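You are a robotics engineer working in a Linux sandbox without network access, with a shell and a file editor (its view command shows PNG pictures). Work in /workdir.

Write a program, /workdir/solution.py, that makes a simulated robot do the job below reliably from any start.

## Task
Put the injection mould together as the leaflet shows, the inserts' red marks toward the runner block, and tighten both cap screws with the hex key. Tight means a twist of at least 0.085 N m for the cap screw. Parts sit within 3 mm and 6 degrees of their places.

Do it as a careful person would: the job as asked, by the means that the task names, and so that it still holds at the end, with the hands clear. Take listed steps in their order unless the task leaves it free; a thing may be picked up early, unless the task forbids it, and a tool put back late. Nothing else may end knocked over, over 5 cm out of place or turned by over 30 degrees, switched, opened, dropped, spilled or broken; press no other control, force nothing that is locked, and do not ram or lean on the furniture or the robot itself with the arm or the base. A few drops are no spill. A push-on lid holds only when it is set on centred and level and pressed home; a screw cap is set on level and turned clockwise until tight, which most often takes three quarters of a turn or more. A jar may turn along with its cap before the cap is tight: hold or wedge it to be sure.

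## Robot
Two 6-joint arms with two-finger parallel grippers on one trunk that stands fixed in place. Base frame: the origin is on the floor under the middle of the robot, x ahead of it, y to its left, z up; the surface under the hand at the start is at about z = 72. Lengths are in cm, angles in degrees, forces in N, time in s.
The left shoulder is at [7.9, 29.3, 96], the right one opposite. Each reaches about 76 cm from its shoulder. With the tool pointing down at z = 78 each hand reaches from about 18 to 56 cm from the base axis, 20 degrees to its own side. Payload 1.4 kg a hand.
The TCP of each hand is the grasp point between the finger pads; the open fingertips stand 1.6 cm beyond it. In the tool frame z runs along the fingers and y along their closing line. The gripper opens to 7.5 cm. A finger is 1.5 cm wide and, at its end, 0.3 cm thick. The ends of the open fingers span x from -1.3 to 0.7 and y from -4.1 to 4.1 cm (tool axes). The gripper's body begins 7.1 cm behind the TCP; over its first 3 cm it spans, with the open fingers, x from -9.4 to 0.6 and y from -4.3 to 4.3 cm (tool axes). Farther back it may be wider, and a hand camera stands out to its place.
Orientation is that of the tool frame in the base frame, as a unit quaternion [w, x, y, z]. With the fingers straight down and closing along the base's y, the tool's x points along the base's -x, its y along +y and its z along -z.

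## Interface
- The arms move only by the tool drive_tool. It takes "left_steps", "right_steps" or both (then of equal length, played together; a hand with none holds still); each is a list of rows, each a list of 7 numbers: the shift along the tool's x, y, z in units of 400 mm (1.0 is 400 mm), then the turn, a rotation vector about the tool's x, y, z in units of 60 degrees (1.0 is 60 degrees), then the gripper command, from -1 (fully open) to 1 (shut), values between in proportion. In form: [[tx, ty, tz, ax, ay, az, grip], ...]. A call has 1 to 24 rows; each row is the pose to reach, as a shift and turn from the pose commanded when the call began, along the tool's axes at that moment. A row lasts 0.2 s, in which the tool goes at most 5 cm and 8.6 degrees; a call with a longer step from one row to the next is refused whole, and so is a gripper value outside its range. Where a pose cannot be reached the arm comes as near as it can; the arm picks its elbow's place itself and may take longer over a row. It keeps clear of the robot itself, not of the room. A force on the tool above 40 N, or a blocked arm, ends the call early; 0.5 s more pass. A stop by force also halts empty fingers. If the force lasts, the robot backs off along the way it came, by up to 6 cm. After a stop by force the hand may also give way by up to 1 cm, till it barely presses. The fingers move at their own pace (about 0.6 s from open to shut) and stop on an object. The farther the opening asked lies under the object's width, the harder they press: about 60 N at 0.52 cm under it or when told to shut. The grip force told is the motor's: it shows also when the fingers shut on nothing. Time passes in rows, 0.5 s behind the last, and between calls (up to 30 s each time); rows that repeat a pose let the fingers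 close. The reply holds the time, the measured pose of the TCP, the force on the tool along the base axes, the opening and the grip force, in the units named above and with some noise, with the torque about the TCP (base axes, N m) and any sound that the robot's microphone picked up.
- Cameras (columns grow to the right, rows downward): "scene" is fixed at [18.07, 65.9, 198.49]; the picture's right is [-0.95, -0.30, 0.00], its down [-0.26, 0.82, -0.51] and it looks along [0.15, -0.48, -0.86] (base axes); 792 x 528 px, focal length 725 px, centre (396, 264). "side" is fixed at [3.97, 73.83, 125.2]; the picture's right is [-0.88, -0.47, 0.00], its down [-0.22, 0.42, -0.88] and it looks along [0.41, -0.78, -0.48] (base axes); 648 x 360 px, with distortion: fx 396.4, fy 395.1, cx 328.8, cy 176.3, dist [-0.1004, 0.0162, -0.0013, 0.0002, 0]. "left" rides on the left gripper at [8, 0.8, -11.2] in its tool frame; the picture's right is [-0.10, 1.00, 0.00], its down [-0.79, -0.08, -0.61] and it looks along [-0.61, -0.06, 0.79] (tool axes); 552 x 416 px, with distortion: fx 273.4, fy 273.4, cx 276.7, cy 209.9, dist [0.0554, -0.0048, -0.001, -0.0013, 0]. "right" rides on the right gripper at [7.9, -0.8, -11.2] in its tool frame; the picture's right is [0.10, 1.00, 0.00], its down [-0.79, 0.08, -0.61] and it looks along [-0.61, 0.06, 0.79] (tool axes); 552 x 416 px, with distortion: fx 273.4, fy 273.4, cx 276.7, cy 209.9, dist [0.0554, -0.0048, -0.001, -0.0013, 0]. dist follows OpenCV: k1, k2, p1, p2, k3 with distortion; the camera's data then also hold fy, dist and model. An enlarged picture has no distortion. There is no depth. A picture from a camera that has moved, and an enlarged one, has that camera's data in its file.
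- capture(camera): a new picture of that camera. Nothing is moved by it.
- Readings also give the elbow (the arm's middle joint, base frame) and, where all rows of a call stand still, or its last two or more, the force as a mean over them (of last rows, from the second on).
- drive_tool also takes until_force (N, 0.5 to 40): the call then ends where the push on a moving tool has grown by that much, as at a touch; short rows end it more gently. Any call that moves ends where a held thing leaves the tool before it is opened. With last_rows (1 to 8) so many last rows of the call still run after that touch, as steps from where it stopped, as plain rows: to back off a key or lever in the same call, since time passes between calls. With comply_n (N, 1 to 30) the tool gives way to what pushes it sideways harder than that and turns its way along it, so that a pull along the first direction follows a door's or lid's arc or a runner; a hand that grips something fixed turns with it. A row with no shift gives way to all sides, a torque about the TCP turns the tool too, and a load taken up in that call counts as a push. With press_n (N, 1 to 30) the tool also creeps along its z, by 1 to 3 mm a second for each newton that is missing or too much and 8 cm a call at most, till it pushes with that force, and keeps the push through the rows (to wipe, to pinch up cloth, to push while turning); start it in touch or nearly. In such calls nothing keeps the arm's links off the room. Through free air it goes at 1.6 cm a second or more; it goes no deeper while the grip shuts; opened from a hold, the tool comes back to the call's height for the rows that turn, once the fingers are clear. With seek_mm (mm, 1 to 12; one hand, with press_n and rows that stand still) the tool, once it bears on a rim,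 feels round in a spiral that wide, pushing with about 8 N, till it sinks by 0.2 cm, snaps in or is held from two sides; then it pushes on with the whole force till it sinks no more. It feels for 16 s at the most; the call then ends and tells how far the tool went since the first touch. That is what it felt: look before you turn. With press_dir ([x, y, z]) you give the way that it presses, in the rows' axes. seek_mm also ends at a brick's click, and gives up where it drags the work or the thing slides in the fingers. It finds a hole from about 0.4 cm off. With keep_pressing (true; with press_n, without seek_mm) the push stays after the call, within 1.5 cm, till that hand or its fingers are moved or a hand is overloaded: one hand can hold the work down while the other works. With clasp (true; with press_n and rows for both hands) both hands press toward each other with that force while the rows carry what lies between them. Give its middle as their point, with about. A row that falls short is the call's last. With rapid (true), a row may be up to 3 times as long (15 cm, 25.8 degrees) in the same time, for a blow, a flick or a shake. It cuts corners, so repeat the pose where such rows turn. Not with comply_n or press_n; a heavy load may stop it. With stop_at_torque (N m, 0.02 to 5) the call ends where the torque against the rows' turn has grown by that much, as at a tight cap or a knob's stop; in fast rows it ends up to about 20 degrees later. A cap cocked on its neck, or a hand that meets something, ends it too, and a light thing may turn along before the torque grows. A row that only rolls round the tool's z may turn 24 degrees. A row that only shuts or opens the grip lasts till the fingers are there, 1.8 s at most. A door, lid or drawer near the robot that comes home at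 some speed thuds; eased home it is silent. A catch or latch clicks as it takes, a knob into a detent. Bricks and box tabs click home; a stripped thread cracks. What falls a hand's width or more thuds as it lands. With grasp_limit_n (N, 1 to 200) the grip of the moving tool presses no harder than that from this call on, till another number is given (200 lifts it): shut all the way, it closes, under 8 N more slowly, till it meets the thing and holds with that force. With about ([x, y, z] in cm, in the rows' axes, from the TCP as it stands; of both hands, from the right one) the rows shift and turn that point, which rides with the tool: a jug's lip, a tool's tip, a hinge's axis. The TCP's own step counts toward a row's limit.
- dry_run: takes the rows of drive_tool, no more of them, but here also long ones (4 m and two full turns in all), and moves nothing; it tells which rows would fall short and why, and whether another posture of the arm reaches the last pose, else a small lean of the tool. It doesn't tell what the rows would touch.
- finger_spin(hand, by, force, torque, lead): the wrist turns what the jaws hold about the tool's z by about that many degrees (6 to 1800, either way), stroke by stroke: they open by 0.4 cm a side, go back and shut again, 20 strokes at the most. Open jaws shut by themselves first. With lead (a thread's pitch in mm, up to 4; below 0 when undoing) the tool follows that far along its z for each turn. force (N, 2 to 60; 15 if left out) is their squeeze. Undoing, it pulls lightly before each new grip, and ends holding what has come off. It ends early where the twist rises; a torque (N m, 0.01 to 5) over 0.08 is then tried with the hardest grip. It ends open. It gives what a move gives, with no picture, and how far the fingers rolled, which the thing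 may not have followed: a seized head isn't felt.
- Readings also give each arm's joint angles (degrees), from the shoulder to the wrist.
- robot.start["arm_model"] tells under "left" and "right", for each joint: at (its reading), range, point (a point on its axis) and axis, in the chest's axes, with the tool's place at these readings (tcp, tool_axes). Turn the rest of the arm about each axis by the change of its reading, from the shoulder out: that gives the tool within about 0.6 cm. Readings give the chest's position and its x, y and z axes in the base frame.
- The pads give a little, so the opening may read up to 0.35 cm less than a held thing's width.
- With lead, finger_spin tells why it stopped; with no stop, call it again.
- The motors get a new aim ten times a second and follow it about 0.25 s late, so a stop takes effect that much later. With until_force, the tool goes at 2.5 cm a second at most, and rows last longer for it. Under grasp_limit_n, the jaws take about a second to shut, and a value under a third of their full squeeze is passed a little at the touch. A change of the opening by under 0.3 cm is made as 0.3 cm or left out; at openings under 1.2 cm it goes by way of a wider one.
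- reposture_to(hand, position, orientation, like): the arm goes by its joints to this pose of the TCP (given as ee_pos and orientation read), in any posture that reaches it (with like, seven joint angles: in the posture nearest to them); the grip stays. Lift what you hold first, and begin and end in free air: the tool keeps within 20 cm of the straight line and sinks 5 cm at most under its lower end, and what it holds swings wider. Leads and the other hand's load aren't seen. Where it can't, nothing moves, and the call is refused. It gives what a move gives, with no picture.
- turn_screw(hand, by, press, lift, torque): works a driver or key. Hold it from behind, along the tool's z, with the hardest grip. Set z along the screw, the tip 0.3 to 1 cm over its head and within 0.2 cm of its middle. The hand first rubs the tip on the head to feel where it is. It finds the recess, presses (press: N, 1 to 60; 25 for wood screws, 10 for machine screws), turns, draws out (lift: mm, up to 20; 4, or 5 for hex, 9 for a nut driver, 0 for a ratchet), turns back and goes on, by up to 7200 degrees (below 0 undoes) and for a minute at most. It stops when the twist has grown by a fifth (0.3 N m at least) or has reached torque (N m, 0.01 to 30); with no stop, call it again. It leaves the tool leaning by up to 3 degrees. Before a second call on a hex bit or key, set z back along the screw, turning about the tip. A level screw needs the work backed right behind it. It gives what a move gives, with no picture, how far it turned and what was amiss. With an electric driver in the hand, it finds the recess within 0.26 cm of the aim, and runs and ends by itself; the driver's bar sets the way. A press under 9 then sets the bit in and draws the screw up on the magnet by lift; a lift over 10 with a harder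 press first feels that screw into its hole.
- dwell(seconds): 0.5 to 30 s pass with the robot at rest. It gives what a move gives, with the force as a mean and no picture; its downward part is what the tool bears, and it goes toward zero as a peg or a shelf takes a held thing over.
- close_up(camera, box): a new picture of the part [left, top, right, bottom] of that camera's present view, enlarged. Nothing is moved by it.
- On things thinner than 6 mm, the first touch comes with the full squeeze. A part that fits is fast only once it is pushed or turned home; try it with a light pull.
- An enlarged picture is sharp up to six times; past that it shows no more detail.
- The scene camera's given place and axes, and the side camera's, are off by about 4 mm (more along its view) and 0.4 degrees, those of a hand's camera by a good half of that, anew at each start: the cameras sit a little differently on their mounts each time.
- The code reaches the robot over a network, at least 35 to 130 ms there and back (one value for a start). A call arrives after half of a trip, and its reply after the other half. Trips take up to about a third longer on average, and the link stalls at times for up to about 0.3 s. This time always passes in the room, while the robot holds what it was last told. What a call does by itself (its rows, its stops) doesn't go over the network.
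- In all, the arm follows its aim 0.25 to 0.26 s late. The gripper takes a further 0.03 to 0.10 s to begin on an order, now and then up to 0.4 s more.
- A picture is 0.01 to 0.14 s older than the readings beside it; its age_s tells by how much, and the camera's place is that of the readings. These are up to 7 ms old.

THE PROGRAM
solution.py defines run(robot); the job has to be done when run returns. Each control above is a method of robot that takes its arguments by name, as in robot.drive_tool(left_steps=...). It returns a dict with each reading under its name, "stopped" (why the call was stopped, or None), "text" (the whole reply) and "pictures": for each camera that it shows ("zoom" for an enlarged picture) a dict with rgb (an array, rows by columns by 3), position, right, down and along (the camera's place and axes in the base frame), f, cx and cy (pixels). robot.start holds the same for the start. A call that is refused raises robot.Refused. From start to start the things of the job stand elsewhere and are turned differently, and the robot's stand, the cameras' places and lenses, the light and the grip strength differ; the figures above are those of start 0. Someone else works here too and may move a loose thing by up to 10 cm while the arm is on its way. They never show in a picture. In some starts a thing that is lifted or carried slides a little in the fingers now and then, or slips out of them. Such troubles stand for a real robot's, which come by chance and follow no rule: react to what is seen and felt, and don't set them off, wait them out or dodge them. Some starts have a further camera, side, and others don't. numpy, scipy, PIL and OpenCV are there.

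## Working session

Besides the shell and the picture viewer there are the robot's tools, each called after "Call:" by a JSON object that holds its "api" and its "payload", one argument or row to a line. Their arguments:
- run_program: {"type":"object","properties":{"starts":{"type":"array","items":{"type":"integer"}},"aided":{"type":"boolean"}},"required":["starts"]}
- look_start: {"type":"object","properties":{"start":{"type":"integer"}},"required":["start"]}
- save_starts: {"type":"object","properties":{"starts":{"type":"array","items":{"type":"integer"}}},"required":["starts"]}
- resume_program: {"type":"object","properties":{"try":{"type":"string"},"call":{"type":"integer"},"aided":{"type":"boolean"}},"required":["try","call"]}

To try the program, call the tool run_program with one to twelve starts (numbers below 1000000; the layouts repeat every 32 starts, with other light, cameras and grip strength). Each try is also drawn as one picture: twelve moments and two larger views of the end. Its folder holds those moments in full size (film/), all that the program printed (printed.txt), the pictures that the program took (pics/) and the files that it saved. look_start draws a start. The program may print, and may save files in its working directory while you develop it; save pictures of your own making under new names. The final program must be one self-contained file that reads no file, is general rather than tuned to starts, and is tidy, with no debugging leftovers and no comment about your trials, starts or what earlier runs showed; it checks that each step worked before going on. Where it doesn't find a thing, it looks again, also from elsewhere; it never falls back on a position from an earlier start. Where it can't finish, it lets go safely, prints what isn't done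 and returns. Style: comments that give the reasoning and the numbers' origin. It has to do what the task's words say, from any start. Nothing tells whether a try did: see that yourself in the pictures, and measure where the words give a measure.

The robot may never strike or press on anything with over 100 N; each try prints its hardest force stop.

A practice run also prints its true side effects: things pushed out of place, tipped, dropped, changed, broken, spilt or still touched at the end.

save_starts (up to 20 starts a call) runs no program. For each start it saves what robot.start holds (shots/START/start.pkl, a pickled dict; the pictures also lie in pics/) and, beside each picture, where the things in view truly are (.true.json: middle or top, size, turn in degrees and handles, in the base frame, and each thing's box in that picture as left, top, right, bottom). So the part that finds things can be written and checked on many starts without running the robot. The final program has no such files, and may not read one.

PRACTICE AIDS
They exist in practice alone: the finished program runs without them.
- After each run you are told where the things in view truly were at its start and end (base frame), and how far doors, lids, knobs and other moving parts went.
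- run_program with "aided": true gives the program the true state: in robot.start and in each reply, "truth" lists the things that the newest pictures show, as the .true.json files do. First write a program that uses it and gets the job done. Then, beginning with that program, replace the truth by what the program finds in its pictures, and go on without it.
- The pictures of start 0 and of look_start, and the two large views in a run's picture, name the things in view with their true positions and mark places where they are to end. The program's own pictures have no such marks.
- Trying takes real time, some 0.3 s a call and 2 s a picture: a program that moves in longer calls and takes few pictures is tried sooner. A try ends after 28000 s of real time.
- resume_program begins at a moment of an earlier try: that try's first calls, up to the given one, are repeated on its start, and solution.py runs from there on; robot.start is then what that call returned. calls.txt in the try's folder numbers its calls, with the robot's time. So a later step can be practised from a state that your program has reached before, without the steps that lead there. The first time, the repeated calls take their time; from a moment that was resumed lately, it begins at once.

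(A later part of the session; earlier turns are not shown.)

```bash
cd /workdir && cat src/55_finding.py
```

```text
# ---------------------------------------------------------------- finding the station and the parts

TABLE_AREA = ((-19.5, 24.0), (-56.0, 54.0))     # where a loose part can be, in front of the leaflet
DIRECTIONS = 8


class Evidence:
    """For each pixel and each direction, how much speaks for an edge there that nothing known explains."""

    def __init__(self, view, level, outlined=(), covered=()):
        self.view, self.level = view, level
        angles = np.arange(DIRECTIONS) * np.pi / DIRECTIONS
        across = (edge_response(view, level) @ np.float32([np.cos(angles), np.sin(angles)])) ** 2
        known = np.zeros(across.shape[:2], np.uint8)
        for body in outlined:
            for u, v in self.pixels(Outline(view, body, [], most=3000).uv):
                cv2.circle(known, (int(u), int(v)), 3, 1, -1)
        for body, T in [(b, b.T) for b in covered] + [(b, view.T @ b.T) for b in view.hiders]:
            for solid in body.shape.solids:
                if at(inv(view.T) @ T, solid.corners)[:, 2].min() > 1:
                    hull = cv2.convexHull(self.pixels(view.project(at(T, solid.corners))))
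                    cv2.polylines(cv2.fillConvexPoly(known, hull, 1), [hull], True, 1, 7)
        across[known > 0] = 0
        self.across = cv2.dilate(across, np.ones((3, 3)))
        # An edge of a shape gains where the picture has one, and loses where the picture is plain.
        gain = np.where(known[..., None] > 0, -0.1, self.across - 0.35).transpose(2, 0, 1)
        self.border = 60
        self.gain = np.pad(gain, ((0, 0), (self.border,) * 2, (self.border,) * 2), constant_values=-0.1).astype(np.float32)

    def pixels(self, uv):
        return np.round((uv + 0.5) / self.level - 0.5).astype(np.int32)

    def has_corners(self, points, reach):
        """Whether edges of two directions lie within reach (cm) of each point: a shadow's or a table's edge has one."""
        found = []
        for point, (u, v) in zip(points, self.pixels(self.view.project(points))):
            n = int(reach * self.view.scale(point) / self.level)
            best = self.across[max(v - n, 0):v + n + 1, max(u - n, 0):u + n + 1].max((0, 1), initial=0)
            found.append(np.minimum(best, np.roll(best, DIRECTIONS // 2)).max() > 0.42)
        return np.array(found, bool)

    def scores(self, shape, poses, reach):
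        """How well a shape fits at each pose, shifted across the view by up to reach (cm); and those shifted poses."""
        view, eye, middle = self.view, self.view.T[:3, 3], poses[:, :3, 3].mean(0)
        eyes = np.einsum("hji,hj->hi", poses[:, :3, :3], eye - poses[:, :3, 3])
        edges = np.array([visible_edges(shape, tuple(e)) for e in np.round(6 * unit(eyes)).tolist()])
        local = inv(view.T) @ poses
        begin, end = (view.pixels((p @ local[:, :3, :3].transpose(0, 2, 1) + local[:, None, :3, 3]).reshape(-1, 3))
                      for p in (edges[..., :3], edges[..., :3] + edges[..., 3:]))
        along, scale = end - begin, view.scale(middle)
        direction = np.round(np.arctan2(-along[:, 0], along[:, 1]) / np.pi * DIRECTIONS).astype(int) % DIRECTIONS
        n = min(int(reach * scale / self.level / 2) + 1, self.border // 4)
        _, rows, columns = self.gain.shape
        u, v = np.clip(self.pixels(begin) + self.border, 2 * n, (columns - 1 - 2 * n, rows - 1 - 2 * n)).T
        shifts = 2 * np.array(list(itertools.product(range(-n, n + 1), repeat=2)))
        index = ((direction * rows + v) * columns + u).astype(np.int32)[:, None] + (shifts @ (1, columns)).astype(np.int32)
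        length = (np.linalg.norm(along, axis=1) / scale).astype(np.float32).reshape(len(poses), 1, -1)
        total = (length @ self.gain.take(index).reshape(len(poses), -1, len(shifts)))[:, 0]
        moved = poses.copy()
        moved[:, :3, 3] = view.on_level(view.project(middle) + self.level * shifts, middle[2])[total.argmax(1)] - middle + poses[:, :3, 3]
        return total.max(1), moved


@functools.lru_cache(None)
def visible_edges(shape, toward):
    """Sixty-four pieces (beginning, extent) of the edges that a shape shows to a far eye."""
    eye = 30 * unit(toward)
    edges = shape.seen_from(eye)
    edges = edges[::max(1, len(edges) // 400)] * np.r_[np.ones(10), max(1, len(edges) // 400)]
    for solid in shape.solids:
        edges = edges[~solid.hides(edges[:, :3], eye, -0.04)]
    way = np.cumsum(edges[:, 10])
    picked = edges[np.searchsorted(way, (np.arange(64) + 0.5) / 64 * way[-1])]
    return np.c_[picked[:, :3], picked[:, 3:6] * way[-1] / 64]


def find_station(bench):
    """Looks for the bolster with the right hand's camera, and takes the station's frame from it."""
    arm = bench.arms[1]
    for y, lean in ((-16, 15), (-8, 22), (-26, 8)):
        bench.travel(arm, joints_for(arm.side, pose(rot(-lean * Y) @ DOWN, (33, y, 97))))
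        view = arm.picture()
        evidence, found = Evidence(view, 2), []
        grid = np.array([(x, y, 0) for x in range(-15, 16, 3) for y in range(-24, 25, 3)], float)
        for spot in grid[view.inside(view.project(grid), 20)]:
            poses = np.array([pose(rot(yaw * Z), spot) for yaw in range(-24, 25, 3)])
            scores, poses = evidence.scores(bench.bolster.shape, poses, 1.8)
            found.append((scores.max(), poses[scores.argmax()]))
        for _, T in sorted(found, key=lambda f: -f[0])[:3]:
            view.T = inv(T) @ arm.camera()
            good, share, information = align(view, bench.fixtures, spread(0.7, 0.7, 1, 2, 2, 2), [], camera=True)
            if good > 150 and share > 0.65:
                # How much of the turn is the station's and how much the arm's error is left to the filter.
                arm.base = shift(view.T[:3, 3] - arm.camera()[:3, 3]) @ arm.base
                arm.correct(view.T, information, *arm.camera_doubt())
                bench.arms[0].base = arm.base
                return
    raise Setback("the bolster is nowhere to be seen")


def support(bench, points):
    """The height of what lies under each point: the table, the mat, or the top of what is fixed on it."""
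    level = np.full(len(points), TABLE)
    for body in bench.fixtures + [p for p in bench.parts if p.fitted and not p.kind.round]:
        for solid in body.shape.solids:
            corners = at(body.T, solid.corners)
            over = ((points[:, :2] > corners[:, :2].min(0)) & (points[:, :2] < corners[:, :2].max(0))).all(1)
            level[over] = np.maximum(level[over], corners[:, 2].max())
    return level


def way_off_mat(point, reach):
    """The direction across the mat's edge, if that is within reach of the point."""
    beyond = np.array([MAT_X[0] - point[0], point[0] - MAT_X[1], MAT_Y[0] - point[1], point[1] - MAT_Y[1]])
    return (-X, X, -Y, Y)[beyond.argmax()] if abs(beyond.max()) < reach else None


def ways_to_lie(part, spot):
    """A part across the mat's edge is tilted, a pin there maybe against it. Only one that was lost can have fallen."""
    kind = part.kind
    lies, outward = np.r_[kind.lies, kind.fallen[:None if part.lost else 0]], way_off_mat(spot, min(kind.radius, 6) + 1)
    if outward is None:
        return lies
    tilts = (0, 4, 8, 13) if kind is PLATE else (-16, 0, 9, 18, 30) if kind.radius < 2 else (0, 9, 18)
    return np.concatenate([turn(tilt * np.cross(Z, outward)) @ lies for tilt in tilts])


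def best_unlike(kind, scores, poses, count):
    """The best-scored poses, no two of them turned alike."""
    found = []
    for _ in range(count):
        best = scores.argmax()
        found.append((scores[best], kind, poses[best]))
        alike = np.einsum("hij,sij->hs", poses[:, :3, :3], (poses[best] @ kind.turns)[:, :3, :3]).max(1) > 2.92
        scores = np.where(alike, -np.inf, scores)
    return found


def guesses(evidence, parts, spot, reach, count=1):
    """The likeliest (score, kind, pose) of a part that is seen against this spot of the ground."""
    eye, found = evidence.view.T[:3, 3], []
    for kind, part in parts.items():
        poses = ways_to_lie(part, spot)
        middles = poses[:, :3, :3] @ kind.middle
        poses[:, :3, 3] = spot + np.outer(middles[:, 2] + poses[:, 2, 3], (eye - spot) / (eye - spot)[2]) - middles
        found += best_unlike(kind, *evidence.scores(kind.shape, poses, reach), count)
    return sorted(found, key=lambda f: -f[0])


def resting_doubt(part, sideways, turned, upward=0.05):
    """How unsure a lying part's pose is: it stays on what it rests on, and that is level except at the mat's edge."""
    tilted = 0.8 if way_off_mat(part.middle(), part.kind.radius) is None else max(0.8, turned / 1.5)
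    return carried(spread(sideways, sideways, upward, tilted, tilted, turned), inv(part.T) @ shift(part.middle()))


def settle(bench, part, way):
    """Moves a part that was seen along a line till it rests on something. Where all
    under it is level, it can only lie in one of its kind's ways, and is set so."""
    kind = part.kind
    for _ in range(3):
        skin = at(part.T, kind.skin)
        level = support(bench, skin)
        part.T = shift(way / way[2] * (level - skin[:, 2]).max()) @ part.T
        up = kind.ups[(kind.ups @ part.T[2, :3]).argmax()]
        if kind.round:      # it may have rolled by any angle
            up = np.r_[unit(part.T[2, :2]) * norm(up[:2]), up[2]]
        if np.ptp(level) < 0.1 and angle_between(up, part.T[2, :3]) < 9:
            part.T = part.T @ turn_about(kind.middle, swing(up, part.T[2, :3]))


def colour(view, points):
    return np.median(view.sample(view.project(points)[None])[0], 0) + 5


def has_its_colours(view, part):
    """Copper and brass are warm; pins, screws, ring and key nearly black; steel is neither warm nor the mat's green."""
    inside = np.concatenate([s.centre + k * (s.corners - s.centre) for s in part.shape.solids for k in (0.2, 0.5, 0.8)])
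    red, green, blue = colour(view, at(part.T, inside))
    if part.kind in (BRASS, RUNNER):
        return red > 1.35 * blue
    dark = red + green + blue < 2.1 * np.median(view.rgb[::8, ::8])
    return red < 1.35 * blue and (dark if part.kind in (CORE, SCREW, RING, KEY) else green < 0.57 * (red + blue) or part.shape.polished)


def marks_agree(view, part):
    """Whether an insert's red marks show where its pose has them; one that stands shows them from all sides."""
    red, green, _ = colour(view, at(part.T, [(-1.9, y, 2.42) for y in (-1.3, -1, -0.7, 0.7, 1, 1.3)]))
    return part.kind is not INSERT or (red > 1.1 * green if part.T[2, 2] > 0.8 else part.lost)


def certainty(bench, view, part):
    """The share of a fitted part's edges that the picture shows, lessened if one of its sides is
    wanting (a long straight edge would pass for a block) or if much of it is out of sight."""
    outline, points = view.outlines[0], part.points()
    sides = [outline.good[facing].mean() for way in circle(1.0, n=8)[:, :2]
             for facing in [outline.normal @ way > 0.6] if facing.sum() > 5]
    shown = (view.inside(view.project(points)) & ~view.hidden(points, bench.fixtures[1:] + bench.lying_about(part))).mean()
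    return has_its_colours(view, part) * marks_agree(view, part) * min(part.match, min(sides, default=0) + 0.35, shown + 0.3)


def sought(bench):
    """For each kind, a missing part that may lie loose."""
    return {p.kind: p for p in sorted(bench.missing(), key=lambda p: p.lost) if p.lost or not p.kind.homes}


def identify(bench, arm, points, least):
    """Settles in an enlarged picture which missing part lies about these points, and how.
    Tells whether something was seen there that is worth another look."""
    missing = sought(bench)
    for _ in range(2):
        view = arm.picture(points, 1.5)
        eye, middle = view.T[:3, 3], (points.min(0) + points.max(0)) / 2
        spot = view.on_level(view.project(middle), points[:, 2].min())[0]
        evidence = Evidence(view, max(1.0, view.scale(middle) / 15), bench.fixtures, bench.lying_about())
        fits = []
        for score, kind, T in guesses(evidence, missing, spot, 1.0, 8):
            part = missing[kind]
            part.T = T
            if score > 0 and len(fits) < 8 and has_its_colours(view, part) and bench.track(view, part, resting_doubt(part, 0.15, 4, 0.15)):
                settle(bench, part, eye - middle)
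                if bench.track(view, part, resting_doubt(part, 0.05, 2)):
                    fits.append(((part.match - 0.6 - 0.06 * part.has_fallen()) * part.length, certainty(bench, view, part), part, part.T))
            part.T = None
        if not fits:
            return False
        _, sure, part, T = max(fits, key=lambda f: (f[1] > least, f[0]))
        points = at(T, part.kind.points)
        if view.inside(view.project(points)).all():
            break
    if sure > least:
        part.T, part.only_view = T, None
        settle(bench, part, eye - middle)
        if way_off_mat(part.middle(), part.kind.radius + 0.7) is not None or part.lost:
            part.only_view = view
    return 0.4 < sure <= least


def in_plain_view(view, points, bodies=()):
    uv = view.project(points)
    near = np.linalg.norm(points - view.T[:3, 3], axis=1) < 42
    return near & view.inside(uv, 14) & (uv[:, 1] < 0.55 * view.height) & ~view.hidden(points, list(bodies))


def detect(bench, arm, view, least):
    """Finds what missing parts this picture shows: in their racks first, then lying loose. Returns the doubtful places."""
    for part in bench.missing():
        for T in part.kind.homes:
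            points = at(T, part.kind.points)
            if in_plain_view(view, points).mean() > 0.9 and all(norm(p.middle() - at(T, part.kind.middle)) > 1 for p in bench.lying_about()):
                part.T, near = T, arm.picture(points)
                if bench.track(near, part, spread(0.15, 0.15, 0.05, 1, 1, 1)) and part.match > least - 0.15 and has_its_colours(near, part):
                    break
                part.T = None
    missing = sought(bench)
    evidence = Evidence(view, 1, bench.fixtures, bench.lying_about() + [bench.leaflet])
    spots = table_grid(bench, 2.0)
    spots = spots[in_plain_view(view, spots) & ((spots[:, 2] <= 0) | any(p.lost for p in bench.missing()))]
    found = [g for spot in spots[evidence.has_corners(spots, 1.8)] for g in guesses(evidence, missing, spot, 1.1)]
    tried, doubtful = [], []
    for score, kind, T in sorted(found, key=lambda f: -f[0]):
        middle = at(T, kind.middle)
        if score < 0.6 or len(tried) > 9:
            break
        taken = any(min(s.clearance(at(inv(p.T), middle)) for s in p.shape.solids) < 0.8 for p in bench.lying_about())
        if (not taken and all(norm(middle - other) > 2 for other in tried)
                and any(p.kind is kind for p in bench.missing()) and has_its_colours(view, Part(kind, T))):
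            tried.append(middle)
            if identify(bench, arm, at(T, kind.points), least):
                doubtful.append(middle)
    return doubtful


def table_grid(bench, step):
    grid = np.array([(x, y, 0) for x in np.arange(*TABLE_AREA[0], step) for y in np.arange(*TABLE_AREA[1], step)])
    grid[:, 2] = support(bench, grid)
    return grid


def look_toward(bench, spot, variety, arms, unlike=None):
    """Takes a camera to where it has the spot 26 cm off and clear of the fingers, and
    if possible from another side than the eye `unlike`. Returns its arm, or None."""
    options, around = [], {arm: Surroundings(bench, arm, alone=True) for arm in arms}
    for arm in arms:
        sight = at(arm.mount, 26 * unit([0, -0.42, 1]))
        poses = np.array([pose(R, spot - R @ sight) for R in
                          (rot(yaw * Z) @ rot(-lean * Y) @ DOWN for yaw in range(-120, 121, 15) for lean in (-12, 0, 12, 24, 36))])
        costs = pose_costs(arm, poses) + variety * bench.chance.random(len(poses)) + np.abs(arm.joints(poses) - arm.q).max(1) / 150
        if unlike is not None:
            costs += 60 * np.maximum(unit((poses @ arm.mount)[:, :3, 3] - spot) @ unit(unlike - spot) - 0.6, 0) ** 2
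        options += [(cost, arm, T) for cost, T in zip(costs, poses) if cost < NEVER and T[2, 3] > 9]
    free = ((arm, T) for _, arm, T in sorted(options, key=lambda o: o[0]) if min(around[arm].room(arm.joints(T), arm.opening)) > 3)
    for arm, T in itertools.islice(free, 3):
        try:
            bench.go(arm, T)
            return arm
        except Setback as setback:
            print(setback)
    return None


def second_look(bench, part):
    """One picture doesn't tell whether a part is on the mat, beside it or tilted over its edge.
    A second one from another side does. If that shows no such part, it counts as lost."""
    kind, first, middle = part.kind, part.only_view, part.middle()
    sight = unit(middle - first.T[:3, 3])
    points = np.r_[part.points() + sight, part.points() - sight]
    for count in range(3):
        arm = look_toward(bench, middle, 2.5 * count, bench.arms, first.T[:3, 3])
        if arm is None or not bench.look(arm).located:
            continue
        views, others = [first, arm.picture(points)], bench.lying_about(part)
        evidence = [Evidence(v, max(1.0, v.scale(middle) / 15), bench.fixtures, others) for v in views]
        turned = ways_to_lie(part, middle)
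        turned[:, :3, 3] = middle - turned[:, :3, :3] @ kind.middle
        layers = [shift(depth * sight) @ turned for depth in np.arange(-1.2, 1.3, 0.3)]
        scores = np.concatenate([sum(e.scores(kind.shape, poses, 0.2)[0] for e in evidence) for poses in layers])
        fits = []
        for _, _, T in best_unlike(kind, scores, np.concatenate(layers), 6):
            part.T = T
            fit(views, [part], part, T, np.linalg.inv(resting_doubt(part, 0.3, 9, 0.3)), bench.fixtures + others, 14)
            T, sure, worth = part.T, [], 0
            for view in views:      # each camera's place is a little off, so each picture is judged by itself
                seen = bench.track(view, part, spread(0.05, 0.05, 0.05, 0.3, 0.3, 0.3))
                sure.append(certainty(bench, view, part) if seen else 0)
                part.T, worth = T, worth + (part.match - 0.5 - 0.06 * part.has_fallen()) * part.length
            if min(sure) > 0.6:
                fits.append((worth, T))
        if fits:
            part.T, part.only_view = max(fits, key=lambda f: f[0])[1], None
            seen = part.T
            settle(bench, part, Z)
            if part.T[2, 3] > seen[2, 3] + 0.2:      # it doesn't rest on the mat's edge but leans against it
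                part.T = seen
            return
    part.T, part.only_view, part.lost = None, None, True


def search(bench, enough, near, rounds=3):
    """Looks over the table, from a place outward, till enough() has been found. Each round
    looks from other sides, and is a little less particular."""
    def settled():
        if enough():
            for part in bench.lying_about():
                if part.only_view is not None:
                    second_look(bench, part)
        return enough()
    cells = table_grid(bench, 3.0)
    neighbours = np.linalg.norm(cells[:, None] - cells, axis=2) < 9
    for count in range(rounds):
        unseen, doubtful, second_looks = np.ones(len(cells), bool), [], 0
        while (doubtful or unseen.any()) and not settled():
            again = bool(doubtful)
            if again:
                spot, second_looks = doubtful.pop(), second_looks + 1
            else:
                worth = (neighbours @ unseen.astype(float)) * unseen * np.exp(-np.linalg.norm(cells - near, axis=1) / 20)
                spot = cells[worth.argmax()]
            unseen &= np.linalg.norm(cells - spot, axis=1) > 5
            arm = look_toward(bench, spot, 2.5 * (count + again), bench.arms)
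            if arm is not None:
                view = bench.look(arm)
                doubtful += detect(bench, arm, view, 0.76 - 0.06 * count)
                doubtful = [d for k, d in enumerate(doubtful) if second_looks < 8 and all(norm(d - e) > 4 for e in doubtful[:k])
                            and not (again and norm(d - spot) < 4) and all(norm(d - p.middle()) > 2.5 for p in bench.lying_about())]
                unseen &= ~in_plain_view(view, cells + 0.5 * Z, bench.fixtures[1:] + bench.lying_about())
        for part in bench.missing():
            part.lost = True
    return settled()
```

```bash
cd /workdir && cat src/60_handling.py src/65_screws.py
```

```text
# ---------------------------------------------------------------- taking a part and putting it somewhere

def raised(T, rise=HOVER):
    return shift(0, 0, rise) @ T


def slide(arm, T, step=0.6):
    # Friction and sag leave the hand within 0.7 cm. To go on from farther off could drag the mould along.
    arm.arrive(arm.line(T, step), 1.3)


def rise(arm, height=HOVER):
    slide(arm, raised(arm.tool(), height), 0.8)


def close_in(arm, T, locate, sideways, height):
    """Brings the pads to their place at T(), looking again after every step."""
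    lag, blocked, stuck, floor = np.zeros(3), 0, 0, arm.floor.copy()
    for count in range(14):
        # Joints that break loose in jumps could go to and fro for ever, so it gets less particular.
        miss, before, ease = arm.miss(T(), PADS), arm.q, 1 + max(count - 2, 0) / 4
        if blocked < 2 and (abs(miss[2]) > min(height * ease, 0.5) or norm(miss[:2]) > 0.5 or abs(miss[3]) > 5):
            target = shift(lag) @ T()
            slide(arm, target)
            lag = np.clip(0.5 * lag + 0.6 * arm.miss(target, PADS)[:3], -0.3, 0.3) / ease
            blocked += miss[2] < -height and arm.tool()[2, 3] > arm.tool(before)[2, 3] - 0.04     # a fingertip is on the table
        elif stuck < 3 and arm.nudge(miss[[0, 1, 3]], arm.sweep(PADS)[[0, 1, 3]], (min(sideways * ease, 0.3), 2.0)):
            stuck = stuck + 1 if np.abs(arm.q - before)[3:].max() < 0.04 else 0
        else:
            break
        locate()
    if stuck > 1:        # what held the wrist was not its own friction
        arm.floor = floor
    if norm(arm.miss(T(), PADS)[:3]) > 0.6:
        raise Setback(f"the {arm.name} hand doesn't get to its place")


def reach_round(bench, part, move):
    """Puts the open fingers round a part. It is measured anew after every step of the hand."""
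    arm, G = move.arm, move.approach
    part.T = move.begin
    arm.set_grip(move.opening[0])
    bench.go(arm, raised(part.T @ G))
    bench.look(arm)

    def locate(doubt=0.15):
        # A picture tells little of distance and tilt. So that these can't drift, each fit begins with the tilt
        # that the part was found with, and where its line of sight passes closest by the place that it was found at.
        middle, turned = at(move.begin, part.kind.middle), rotvec(part.T[:3, :3] @ move.begin[:3, :3].T) * Z
        off, sight, tie = part.middle() - middle, part.middle() - arm.camera()[:3, 3], weights(0.3, 0.3, 0.1)
        part.T = shift(off - sight * (sight @ tie @ off) / (sight @ tie @ sight)) @ turn_about(middle, rot(turned)) @ move.begin
        view = arm.picture(part.points(), 3.3 * doubt + 0.5)
        if not any(bench.track(view, part, resting_doubt(part, d, 12 * d, 0.1)) for d in (doubt, 2 * doubt)):
            if view.hidden(part.points(), bench.fixtures[1:] + bench.lying_about(part)).mean() < 0.7:
                raise Setback(f"the {part.kind.name} isn't where it was")
            bench.look(arm)      # behind another thing, it is reached by the station's marks
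    locate(0.3)
    # First to where the fingertips are just over the part, then down round it.
    over = part.points()[:, 2].max() + 0.45 - at(part.T @ G, [(0.6, 0, 1.6), (-0.5, 0, 1.6)])[:, 2].min()
    close_in(arm, lambda: raised(part.T @ G, over), locate, 0.15, 0.4)
    close_in(arm, lambda: part.T @ G, locate, 0.12, 0.13)


def take(bench, part, move):
    arm, G = move.arm, move.grasp.G
    reach_round(bench, part, move)
    arm.set_grip(0)
    if abs(arm.opening - move.grasp.width + 0.1) > 0.3:
        raise Setback(f"the fingers didn't close on the {part.kind.name}")
    # Closing centres the part and turns it square to the pads; the rest stays as it was seen.
    off = twist(inv(shift(PADS)) @ inv(arm.tool()) @ part.T @ G @ shift(PADS)) * (1, 0, 1, 0, 1, 0)
    arm.held, arm.held_width = part, arm.opening
    arm.grasp = arm.gripped = shift(PADS) @ from_twist(off) @ inv(shift(PADS)) @ inv(G)
    rise(arm)
    if not bench.measure_grasp(arm, arm.picture(at(arm.tool() @ arm.grasp, part.kind.points), 0.8)):
        raise Setback(f"the {part.kind.name} isn't held as it should be")


def watch(bench, arm):
    """A picture that shows both the held part and what is under it."""
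    points = at(arm.tool() @ arm.grasp, arm.held.kind.points)
    bench.measure_grasp(arm, bench.look(arm, np.r_[points, points - Z], 3.0))


def line_up(bench, arm, T, within):
    """Brings the held part to where the shoulder alone will lower it onto T, and tells how far that
    is. On a straight way down the joints break loose one after another, and the part strays by
    2 or 3 mm; a single joint's arc is slanted, but sure."""
    lag, touch, stuck, floor = np.zeros(3), 0.0, 0, arm.floor.copy()
    for _ in range(18):
        foot, held, before = arm.grasp[:3, 3], arm.held, arm.q
        sweep, miss = arm.sweep(foot), arm.miss(T @ inv(arm.grasp), foot)
        slant = sweep[:3, 1] / sweep[2, 1]
        landing = np.array([[1, 0, -slant[0], 0], [0, 1, -slant[1], 0], [0, 0, 0, 1]])
        gap = held.points()[:, 2].min() - T[2, 3] - touch
        if stuck > 2 and gap < 0.45:      # the wrist doesn't budge: the part is lower than it seems, and touches
            touch, gap, stuck, arm.floor = touch + gap, 0, 0, floor.copy()
        if gap < 0.2:
            back_off(arm, 0.5 - gap)
        elif gap > 1.05 or norm((landing @ miss)[:2]) > 0.6 or angle_between(held.T[:3, 2], T[:3, 2]) > 2.5:
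            target = shift((0.6 + touch) * slant + lag) @ T @ inv(arm.grasp)
            if gap < 0.6:
                back_off(arm, 0.9 - gap)
            slide(arm, target)
            lag = 0.5 * lag + 0.6 * arm.miss(target, foot)[:3]
        elif arm.nudge(landing @ miss, landing @ sweep, within):
            stuck = stuck + 1 if np.abs(arm.q - before)[3:].max() < 0.04 else 0
        else:
            break
        watch(bench, arm)
    return -miss[2] - touch


def shaken(arm, aims, size, roll=0.0):
    """The aims with a circling of the wrist laid over them, by so many degrees more than its friction."""
    phase = np.arange(len(aims))[:, None] * np.pi / 4 - (0, np.pi / 2, 0)
    circling = np.clip(1.42 * np.cos(phase * (1, 1, 1.5)), -1, 1) * (arm.friction()[3:] + np.c_[size]) * (1, 1, roll)
    return aims + np.pad(circling, ((0, 0), (3, 0)))


def shoulder_aims(arm, rise):
    """Aims with which the shoulder alone raises the fingertips so far."""
    step = rise / arm.sweep(PADS)[2, 1]
    return arm.q + np.outer(np.sign(step) * arm.friction()[1] + step * np.array([0.3, 0.6, 1, 1]), np.eye(6)[1])


def dip(arm, gap, force):
    """Aims that lower the held part across a gap by the shoulder alone, and press it down lightly."""
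    aims = shoulder_aims(arm, -gap - 0.1)
    aims[-1] -= force * arm.sweep(arm.grasp[:3, 3])[2] / RAD / 100 * SOFTNESS * (0, 1, 1, 1, 1, 0)
    return aims


def try_rim(arm, gap, roll):
    """Sets the held part on a rim. The wrist then circles more and more, so that the part slides
    round till it drops in, and the arm follows it down a little."""
    aims = dip(arm, gap, 2.0)
    lower = aims[-1] + arm.joints(raised(arm.tool(), -0.7)) - arm.q
    lower[2] += np.sign(lower[2] - aims[-1, 2]) * arm.friction()[2]
    circles = np.r_[np.tile(aims[-1], (16, 1)), np.linspace(aims[-1], lower, 8)]
    arm.drive([*aims, *shaken(arm, circles, np.r_[np.linspace(0.1, 0.8, 16), np.full(8, 0.3)], roll), lower])


def back_off(arm, height):
    """Up by the shoulder alone. It breaks loose in steps of some millimetres, or not at once."""
    begin = arm.tool()[2, 3]
    for more in (0, 0.15, 0.3, 0.5):
        left = height - (arm.tool()[2, 3] - begin)
        if left > 0.4 * height:
            arm.drive(shoulder_aims(arm, left + more))


def press_down(arm, T, roll):
    """Lowers the held part along its guide to a little under T, shaking it so that it can't wedge."""
    path = arm.line(raised(T, -0.5) @ inv(arm.grasp), 0.2)
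    aims = np.r_[path, np.tile(path[-1], (6, 1))] + np.sign(path[-1] - arm.q) * arm.friction() * (0, 1, 1, 0, 0, 0)
    arm.drive([*shaken(arm, aims, np.full(len(aims), 0.1), roll), aims[-1]])


def let_go(arm, opening):
    part, arm.held = arm.held, None
    part.T = arm.tool() @ arm.grasp
    arm.drive([arm.q])
    arm.set_grip(opening)
    rise(arm)


def seat(bench, arm, goal, rims):
    """Lowers the held part into its place, past the rims: the heights over that place at which it can catch."""
    part, rims = arm.held, list(rims)
    top, roll = rims[-1], 0.0 if part.kind.round else 1.0
    within = (0.05, 3.0 if part.kind.round or part.kind is KEY else min(0.35, 2.5 / part.kind.radius))
    misses, presses, error, aside = 0, 0, np.zeros(3), np.zeros(3)
    watch(bench, arm)
    while misses < 7:
        if rims:
            target = raised(goal, rims[0])
            try_rim(arm, line_up(bench, arm, shift(error + aside) @ target, within), roll)
            watch(bench, arm)
            off = part.T[:3, 3] - target[:3, 3]
            if off[2] - error[2] < -min(0.4, 0.6 * rims[0]):
                rims, aside = rims[1:], np.zeros(3)
                continue
            # It rests on the rim, so its height is known: what the picture says beyond that is an error
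            # along the line of sight. The next try aims against the miss, and a little round about.
            sight = part.T[:3, 3] - arm.camera()[:3, 3]
            error = sight / sight[2] * np.clip(off[2], -0.3, min(0.15 * (misses + 1), 0.5))
            missed, misses = (off - error - aside) * (1, 1, 0), misses + 1
            aside = -0.5 * unit(missed) * min(norm(missed), 0.2) + 0.06 * (misses > 1) * (rot(110 * misses * Z) @ X)
        elif part.T[2, 3] - goal[2, 3] - error[2] < (0.1, 0.2, 0.3, top - 0.45)[presses]:
            return
        elif presses < 3:
            press_down(arm, goal, roll)
            presses += 1
            watch(bench, arm)
        else:
            rise(arm, 1.5)
            rims, misses, presses = [top], misses + 1, 0
            watch(bench, arm)
    raise Setback(f"the {part.kind.name} doesn't go in")


def fit_in(bench, move, rims):
    arm, part, goal = move.arm, move.arm.held, move.end
    bench.go(arm, raised(goal, rims[0] + 2) @ inv(arm.grasp))
    bench.look(arm)
    seat(bench, arm, goal, rims)
    let_go(arm, move.opening[1])
    bench.look(arm)
    part.T = goal = raised(goal, -part.kind.drop)
    seen = bench.track(bench.look(arm, part.points(), 1.5), part, spread(0.03, 0.03, 0.2, 0.5, 0.5, 0.7))
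    if not seen or norm(part.T[:3, 3] - goal[:3, 3]) > 0.25:
        raise Setback(f"the {part.kind.name} isn't in its place")


def lay_down(bench, move):
    arm, part = move.arm, move.arm.held
    bench.go(arm, raised(move.end) @ inv(arm.grasp))
    bench.look(arm)
    if not bench.measure_grasp(arm, arm.picture(at(arm.tool() @ arm.grasp, part.kind.points), 0.8)):
        raise Setback(f"the {part.kind.name} isn't held as it should be")
    slide(arm, raised(move.end, 0.3) @ inv(arm.grasp))
    bench.look(arm)
    now, then = (at(T, part.kind.points)[:, 2].min() for T in (arm.tool() @ arm.grasp, move.end))
    arm.drive(dip(arm, now - then, 1.5))
    let_go(arm, move.opening[1])
    part.T = shift(*(part.T[:2, 3] - move.end[:2, 3]), 0) @ move.end
    bench.look(arm)
    if not bench.track(arm.picture(part.points()), part, resting_doubt(part, 0.2, 4)) or part.match < 0.65:
        raise Setback(f"the {part.kind.name} didn't stay as it was laid")


def put_aside(bench, move):
    """Lays the held part down on the mat, wherever the grasp that it is in allows."""
    arm, part = move.arm, move.arm.held
    if move.grasp is WORKING_GRASP:
        return lay_down(bench, move)
    places = stopovers(bench, part, 8) + ([] if part.kind.homes else [move.begin])
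    poses = (np.reshape(places, (-1, 1, 4, 4)) @ part.kind.turns).reshape(-1, 4, 4)
    costs, around = pose_costs(arm, poses @ move.grasp.G), Surroundings(bench, arm)
    for k in np.argsort(costs)[:60]:
        cramped, opening = hand_room(around, poses[k] @ move.grasp.G, move.grasp.width)
        if costs[k] + cramped < NEVER:
            return lay_down(bench, Move(arm, move.grasp, move.begin, poses[k], (opening, opening), False))
    raise Setback(f"there is no room for laying the {part.kind.name} down")
# ---------------------------------------------------------------- running the screws down and tightening them

THREAD = 360 * (SCREW_START - SCREW_HOME) / 0.1       # degrees to go, at a pitch of 1 mm
LIGHT_GRIP = 9       # N; the pads then slip on a screw's head at about 0.035 N m, well under "tight"


def recess_angle(bench, view, screw):
    """The heading of the flats in a screw's recess, or None if they don't show. The recess's
    far walls and floor have edges in six directions, so the picture's slopes are averaged sixfold."""
    before = screw.T
    if not bench.track(view, screw, spread(0.08, 0.08, 0.2, 0.3, 0.3, 1)):
        return None
    top, screw.T = at(screw.T, SCREW_LENGTH * Z), before
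    x, y = np.meshgrid(*[np.linspace(-0.4, 0.4, 65)] * 2)
    grid = np.dstack([x, y, 0 * x])
    grey = view.sample(view.project(top + grid.reshape(-1, 3)).reshape(65, 65, 2)).mean(2)
    slope = np.dstack(np.gradient(cv2.GaussianBlur(grey, (0, 0), 1.2))) @ (1j, 1)
    far = grid @ unit((top - view.T[:3, 3]) * (1, 1, 0)) > -0.05
    weight = np.abs(slope) ** 2 * far * (np.hypot(x, y) < 0.26)
    mean = (weight * np.exp(6j * np.angle(slope))).sum() / (weight.sum() + 1e-9)
    return np.angle(mean) / RAD / 6 if abs(mean) > 0.25 else None


def clockwise_turns(bench, arm, T, G, every=1):
    """The longest run of turns of the pose T about its z, 5 degrees apart and clockwise, in which
    the tool at G is within reach and the arm is clear of all. It begins at one of every so many."""
    turns = np.array([T @ turn(angle * Z) for angle in range(240, -181, -5)])
    around, spare = Surroundings(bench, arm, alone=True), np.array([4, 4, 1.5, 4, 4, 4])
    free = [(np.abs(q - (LOWEST + HIGHEST) / 2) < (HIGHEST - LOWEST) / 2 - spare).all() and q[2] > 36
            and min(around.room(arm.joints(raised(tool, 2)), 1.0, load=False)) > 0.5
            for tool, q in zip(turns @ G, arm.joints(turns @ G))] + [False]
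    return max((turns[k:free.index(False, k)] for k in range(0, len(turns), every)), key=len)


def odd_steps(most):
    """How many 5-degree steps make the longest odd multiple of 30 degrees that is no more than so many."""
    return int(most - 6) // 12 * 12 + 6


def finger_stroke(bench, arm, screw):
    """The tool's poses for one stroke, the fingertips just over the plate. A far screw needs a leaning hand.
    A stroke is an odd multiple of 30 degrees, so that the hexagon shows whether the screw has followed."""
    best = []
    for lean in (0, 15, 25, 35):
        G = Grasp(1.0, 0.18 + 0.3 * np.sin(lean * RAD), (0.3 if lean else 0.05, 0, 1.6), lean=-lean).G
        turns = clockwise_turns(bench, arm, shift(*screw.T[:2, 3], PLATE_TOP), G)
        count = odd_steps(len(turns) - 1) + 1
        if count > len(best):
            best = turns[(len(turns) - count) // 2:][:count] @ G
    if len(best) == 0:
        raise Setback("a cap screw is out of reach")
    return best


def look_into(bench, arm, screw, tool):
    """Brings the hand over a screw, and tells the heading of its flats."""
    try:
        bench.go(arm, raised(tool, 2.5))
    except Setback as setback:
        print(setback)
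        return None
    bench.look(arm)
    return recess_angle(bench, arm.picture(screw.points()), screw)


def twirl(bench, arm, screw, stroke, force):
    """One stroke of the fingers on a screw's head. False if they didn't get hold of it."""
    def locate():
        bench.look(arm, at(screw.T, circle(0.5, SCREW_LENGTH)), 3.0)
    held = False
    try:
        if norm(arm.miss(raised(stroke[0], 2.5), PADS)[:3]) > 2:
            return False
        close_in(arm, lambda: raised(stroke[0], 1.3), locate, 0.25, 0.5)
        close_in(arm, lambda: stroke[0], locate, 0.3, 0.13)
        arm.set_grip(0, grasp_limit_n=force)
        arm.drive([arm.q] * 2)
        held = abs(arm.opening - 0.95) < 0.2
        if held:
            arm.follow(arm.joints(stroke[1:]))
    except Setback as setback:
        print(setback)
    arm.set_grip(2.0, grasp_limit_n=200)
    rise(arm, 2.5)
    return held


def run_down(bench):
    """Turns both screws in with the fingertips, and leaves the last 35 to 95 degrees to the key. They stand beyond
    the inserts that carry the plate, so one that got far ahead would lever it up: the one behind is turned next."""
    arm, screws = bench.arms[1], [p for p in bench.parts if p.kind is SCREW]
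    strokes = {screw: finger_stroke(bench, arm, screw) for screw in screws}
    turned, hitches, last = dict.fromkeys(screws, 0), dict.fromkeys(screws, 0), dict.fromkeys(screws, (None, 0))
    arm.set_grip(2.0)
    while screws:
        screw = min(screws, key=turned.get)
        flats, (before, asked) = look_into(bench, arm, screw, strokes[screw][0]), last[screw]
        lost = 0 if None in (flats, before) else wrap(flats - before + asked, 60)
        stuck = abs(lost) > 20
        turned[screw] -= asked if stuck else lost
        hitches[screw] += stuck
        screw.T = shift(*screw.T[:2, 3], SCREW_START - turned[screw] / 3600)
        steps = odd_steps(min(len(strokes[screw]) - 1, (THREAD - 35 - turned[screw]) / 5))
        if steps < 0 or (stuck and turned[screw] > THREAD - 300):
            screws.remove(screw)
        elif hitches[screw] > 5:
            raise Setback("a cap screw doesn't run down")
        elif twirl(bench, arm, screw, strokes[screw][:steps + 1], LIGHT_GRIP + 3 * hitches[screw]):
            last[screw] = flats, 5 * steps
            turned[screw] += 5 * steps
        else:
            last[screw] = None, 0
            hitches[screw] += 1


def key_thickness(bench, arm):
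    """How much thicker than its shape the held key looks. The camera looks between the jaws,
    so this grows by 0.04 cm as the hexagon rolls onto its corners there."""
    view = arm.picture(at(arm.tool() @ arm.grasp, [0 * Z, 3.5 * Z]), 0.3)
    if not bench.measure_grasp(arm, view):
        raise Setback("the hex key isn't held as it should be")
    return 2 * view.outlines[0].swell / view.scale(arm.held.T[:3, 3])


def draw_key_out(arm, head):
    """A key that is wound up binds in the recess. It is turned back by its play of 5 degrees, and shaken out."""
    for back in (5.0, 1.5, 1.0):
        slide(arm, turn_about(head, rot(back * Z)) @ arm.tool())
        path = arm.line(raised(arm.tool(), 1.3), 0.12)
        aims = path + np.sign(path[-1] - arm.q) * arm.friction() * (0, 1, 1, 0, 0, 0)
        arm.drive([*shaken(arm, aims, np.full(len(aims), 0.1)), aims[-1]])
        if (arm.tool() @ arm.grasp)[2, 3] > head[2] + 0.2:
            return rise(arm, 1.5)
    raise Setback("the hex key is stuck in a screw")


def work_key(bench, arm, screw, flats):
    """Turns a screw in with the held key, stroke by stroke, till the key rolls in the jaws. The arm can't feel
    so small a twist, but the hardest grip gives way at about 0.23 N m, over twice "tight", and that shows.
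    Returns the heading that the screw's flats would have if the key had not rolled."""
    head, thin, narrow = at(screw.T, SCREW_LENGTH * Z), None, arm.opening
    for _ in range(8):
        floor = pose(rot(wrap(flats - 30, 60) * Z), head - RECESS_DEPTH * Z)
        turns = clockwise_turns(bench, arm, floor, inv(arm.grasp), 12)
        if len(turns) < 5:
            raise Setback("a cap screw is out of the key's reach")
        bench.go(arm, raised(turns[0], 2) @ inv(arm.grasp))
        bench.look(arm)
        seat(bench, arm, turns[0], [RECESS_DEPTH])
        if norm(arm.held.T[:2, 3] - head[:2]) > 0.45:
            raise Setback("the hex key has missed the screw")
        thin, rolled = key_thickness(bench, arm) if thin is None else thin, 0
        pressed = raised(arm.tool(), -0.6)       # by about 2.5 N
        for step in range(1, len(turns)):
            arm.follow([arm.joints(turn_about(head, rot(-5 * step * Z)) @ pressed)])
            wider = abs(key_thickness(bench, arm) - thin) > 0.022 or arm.opening - narrow > 0.03
            rolled = rolled + 1 if wider else 0
            if rolled == 2:
                break
        flats = heading(arm.held.T[:3, 0]) + 30
        draw_key_out(arm, head)
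        if rolled:
            return flats
    raise Setback("a cap screw doesn't get tight")
```

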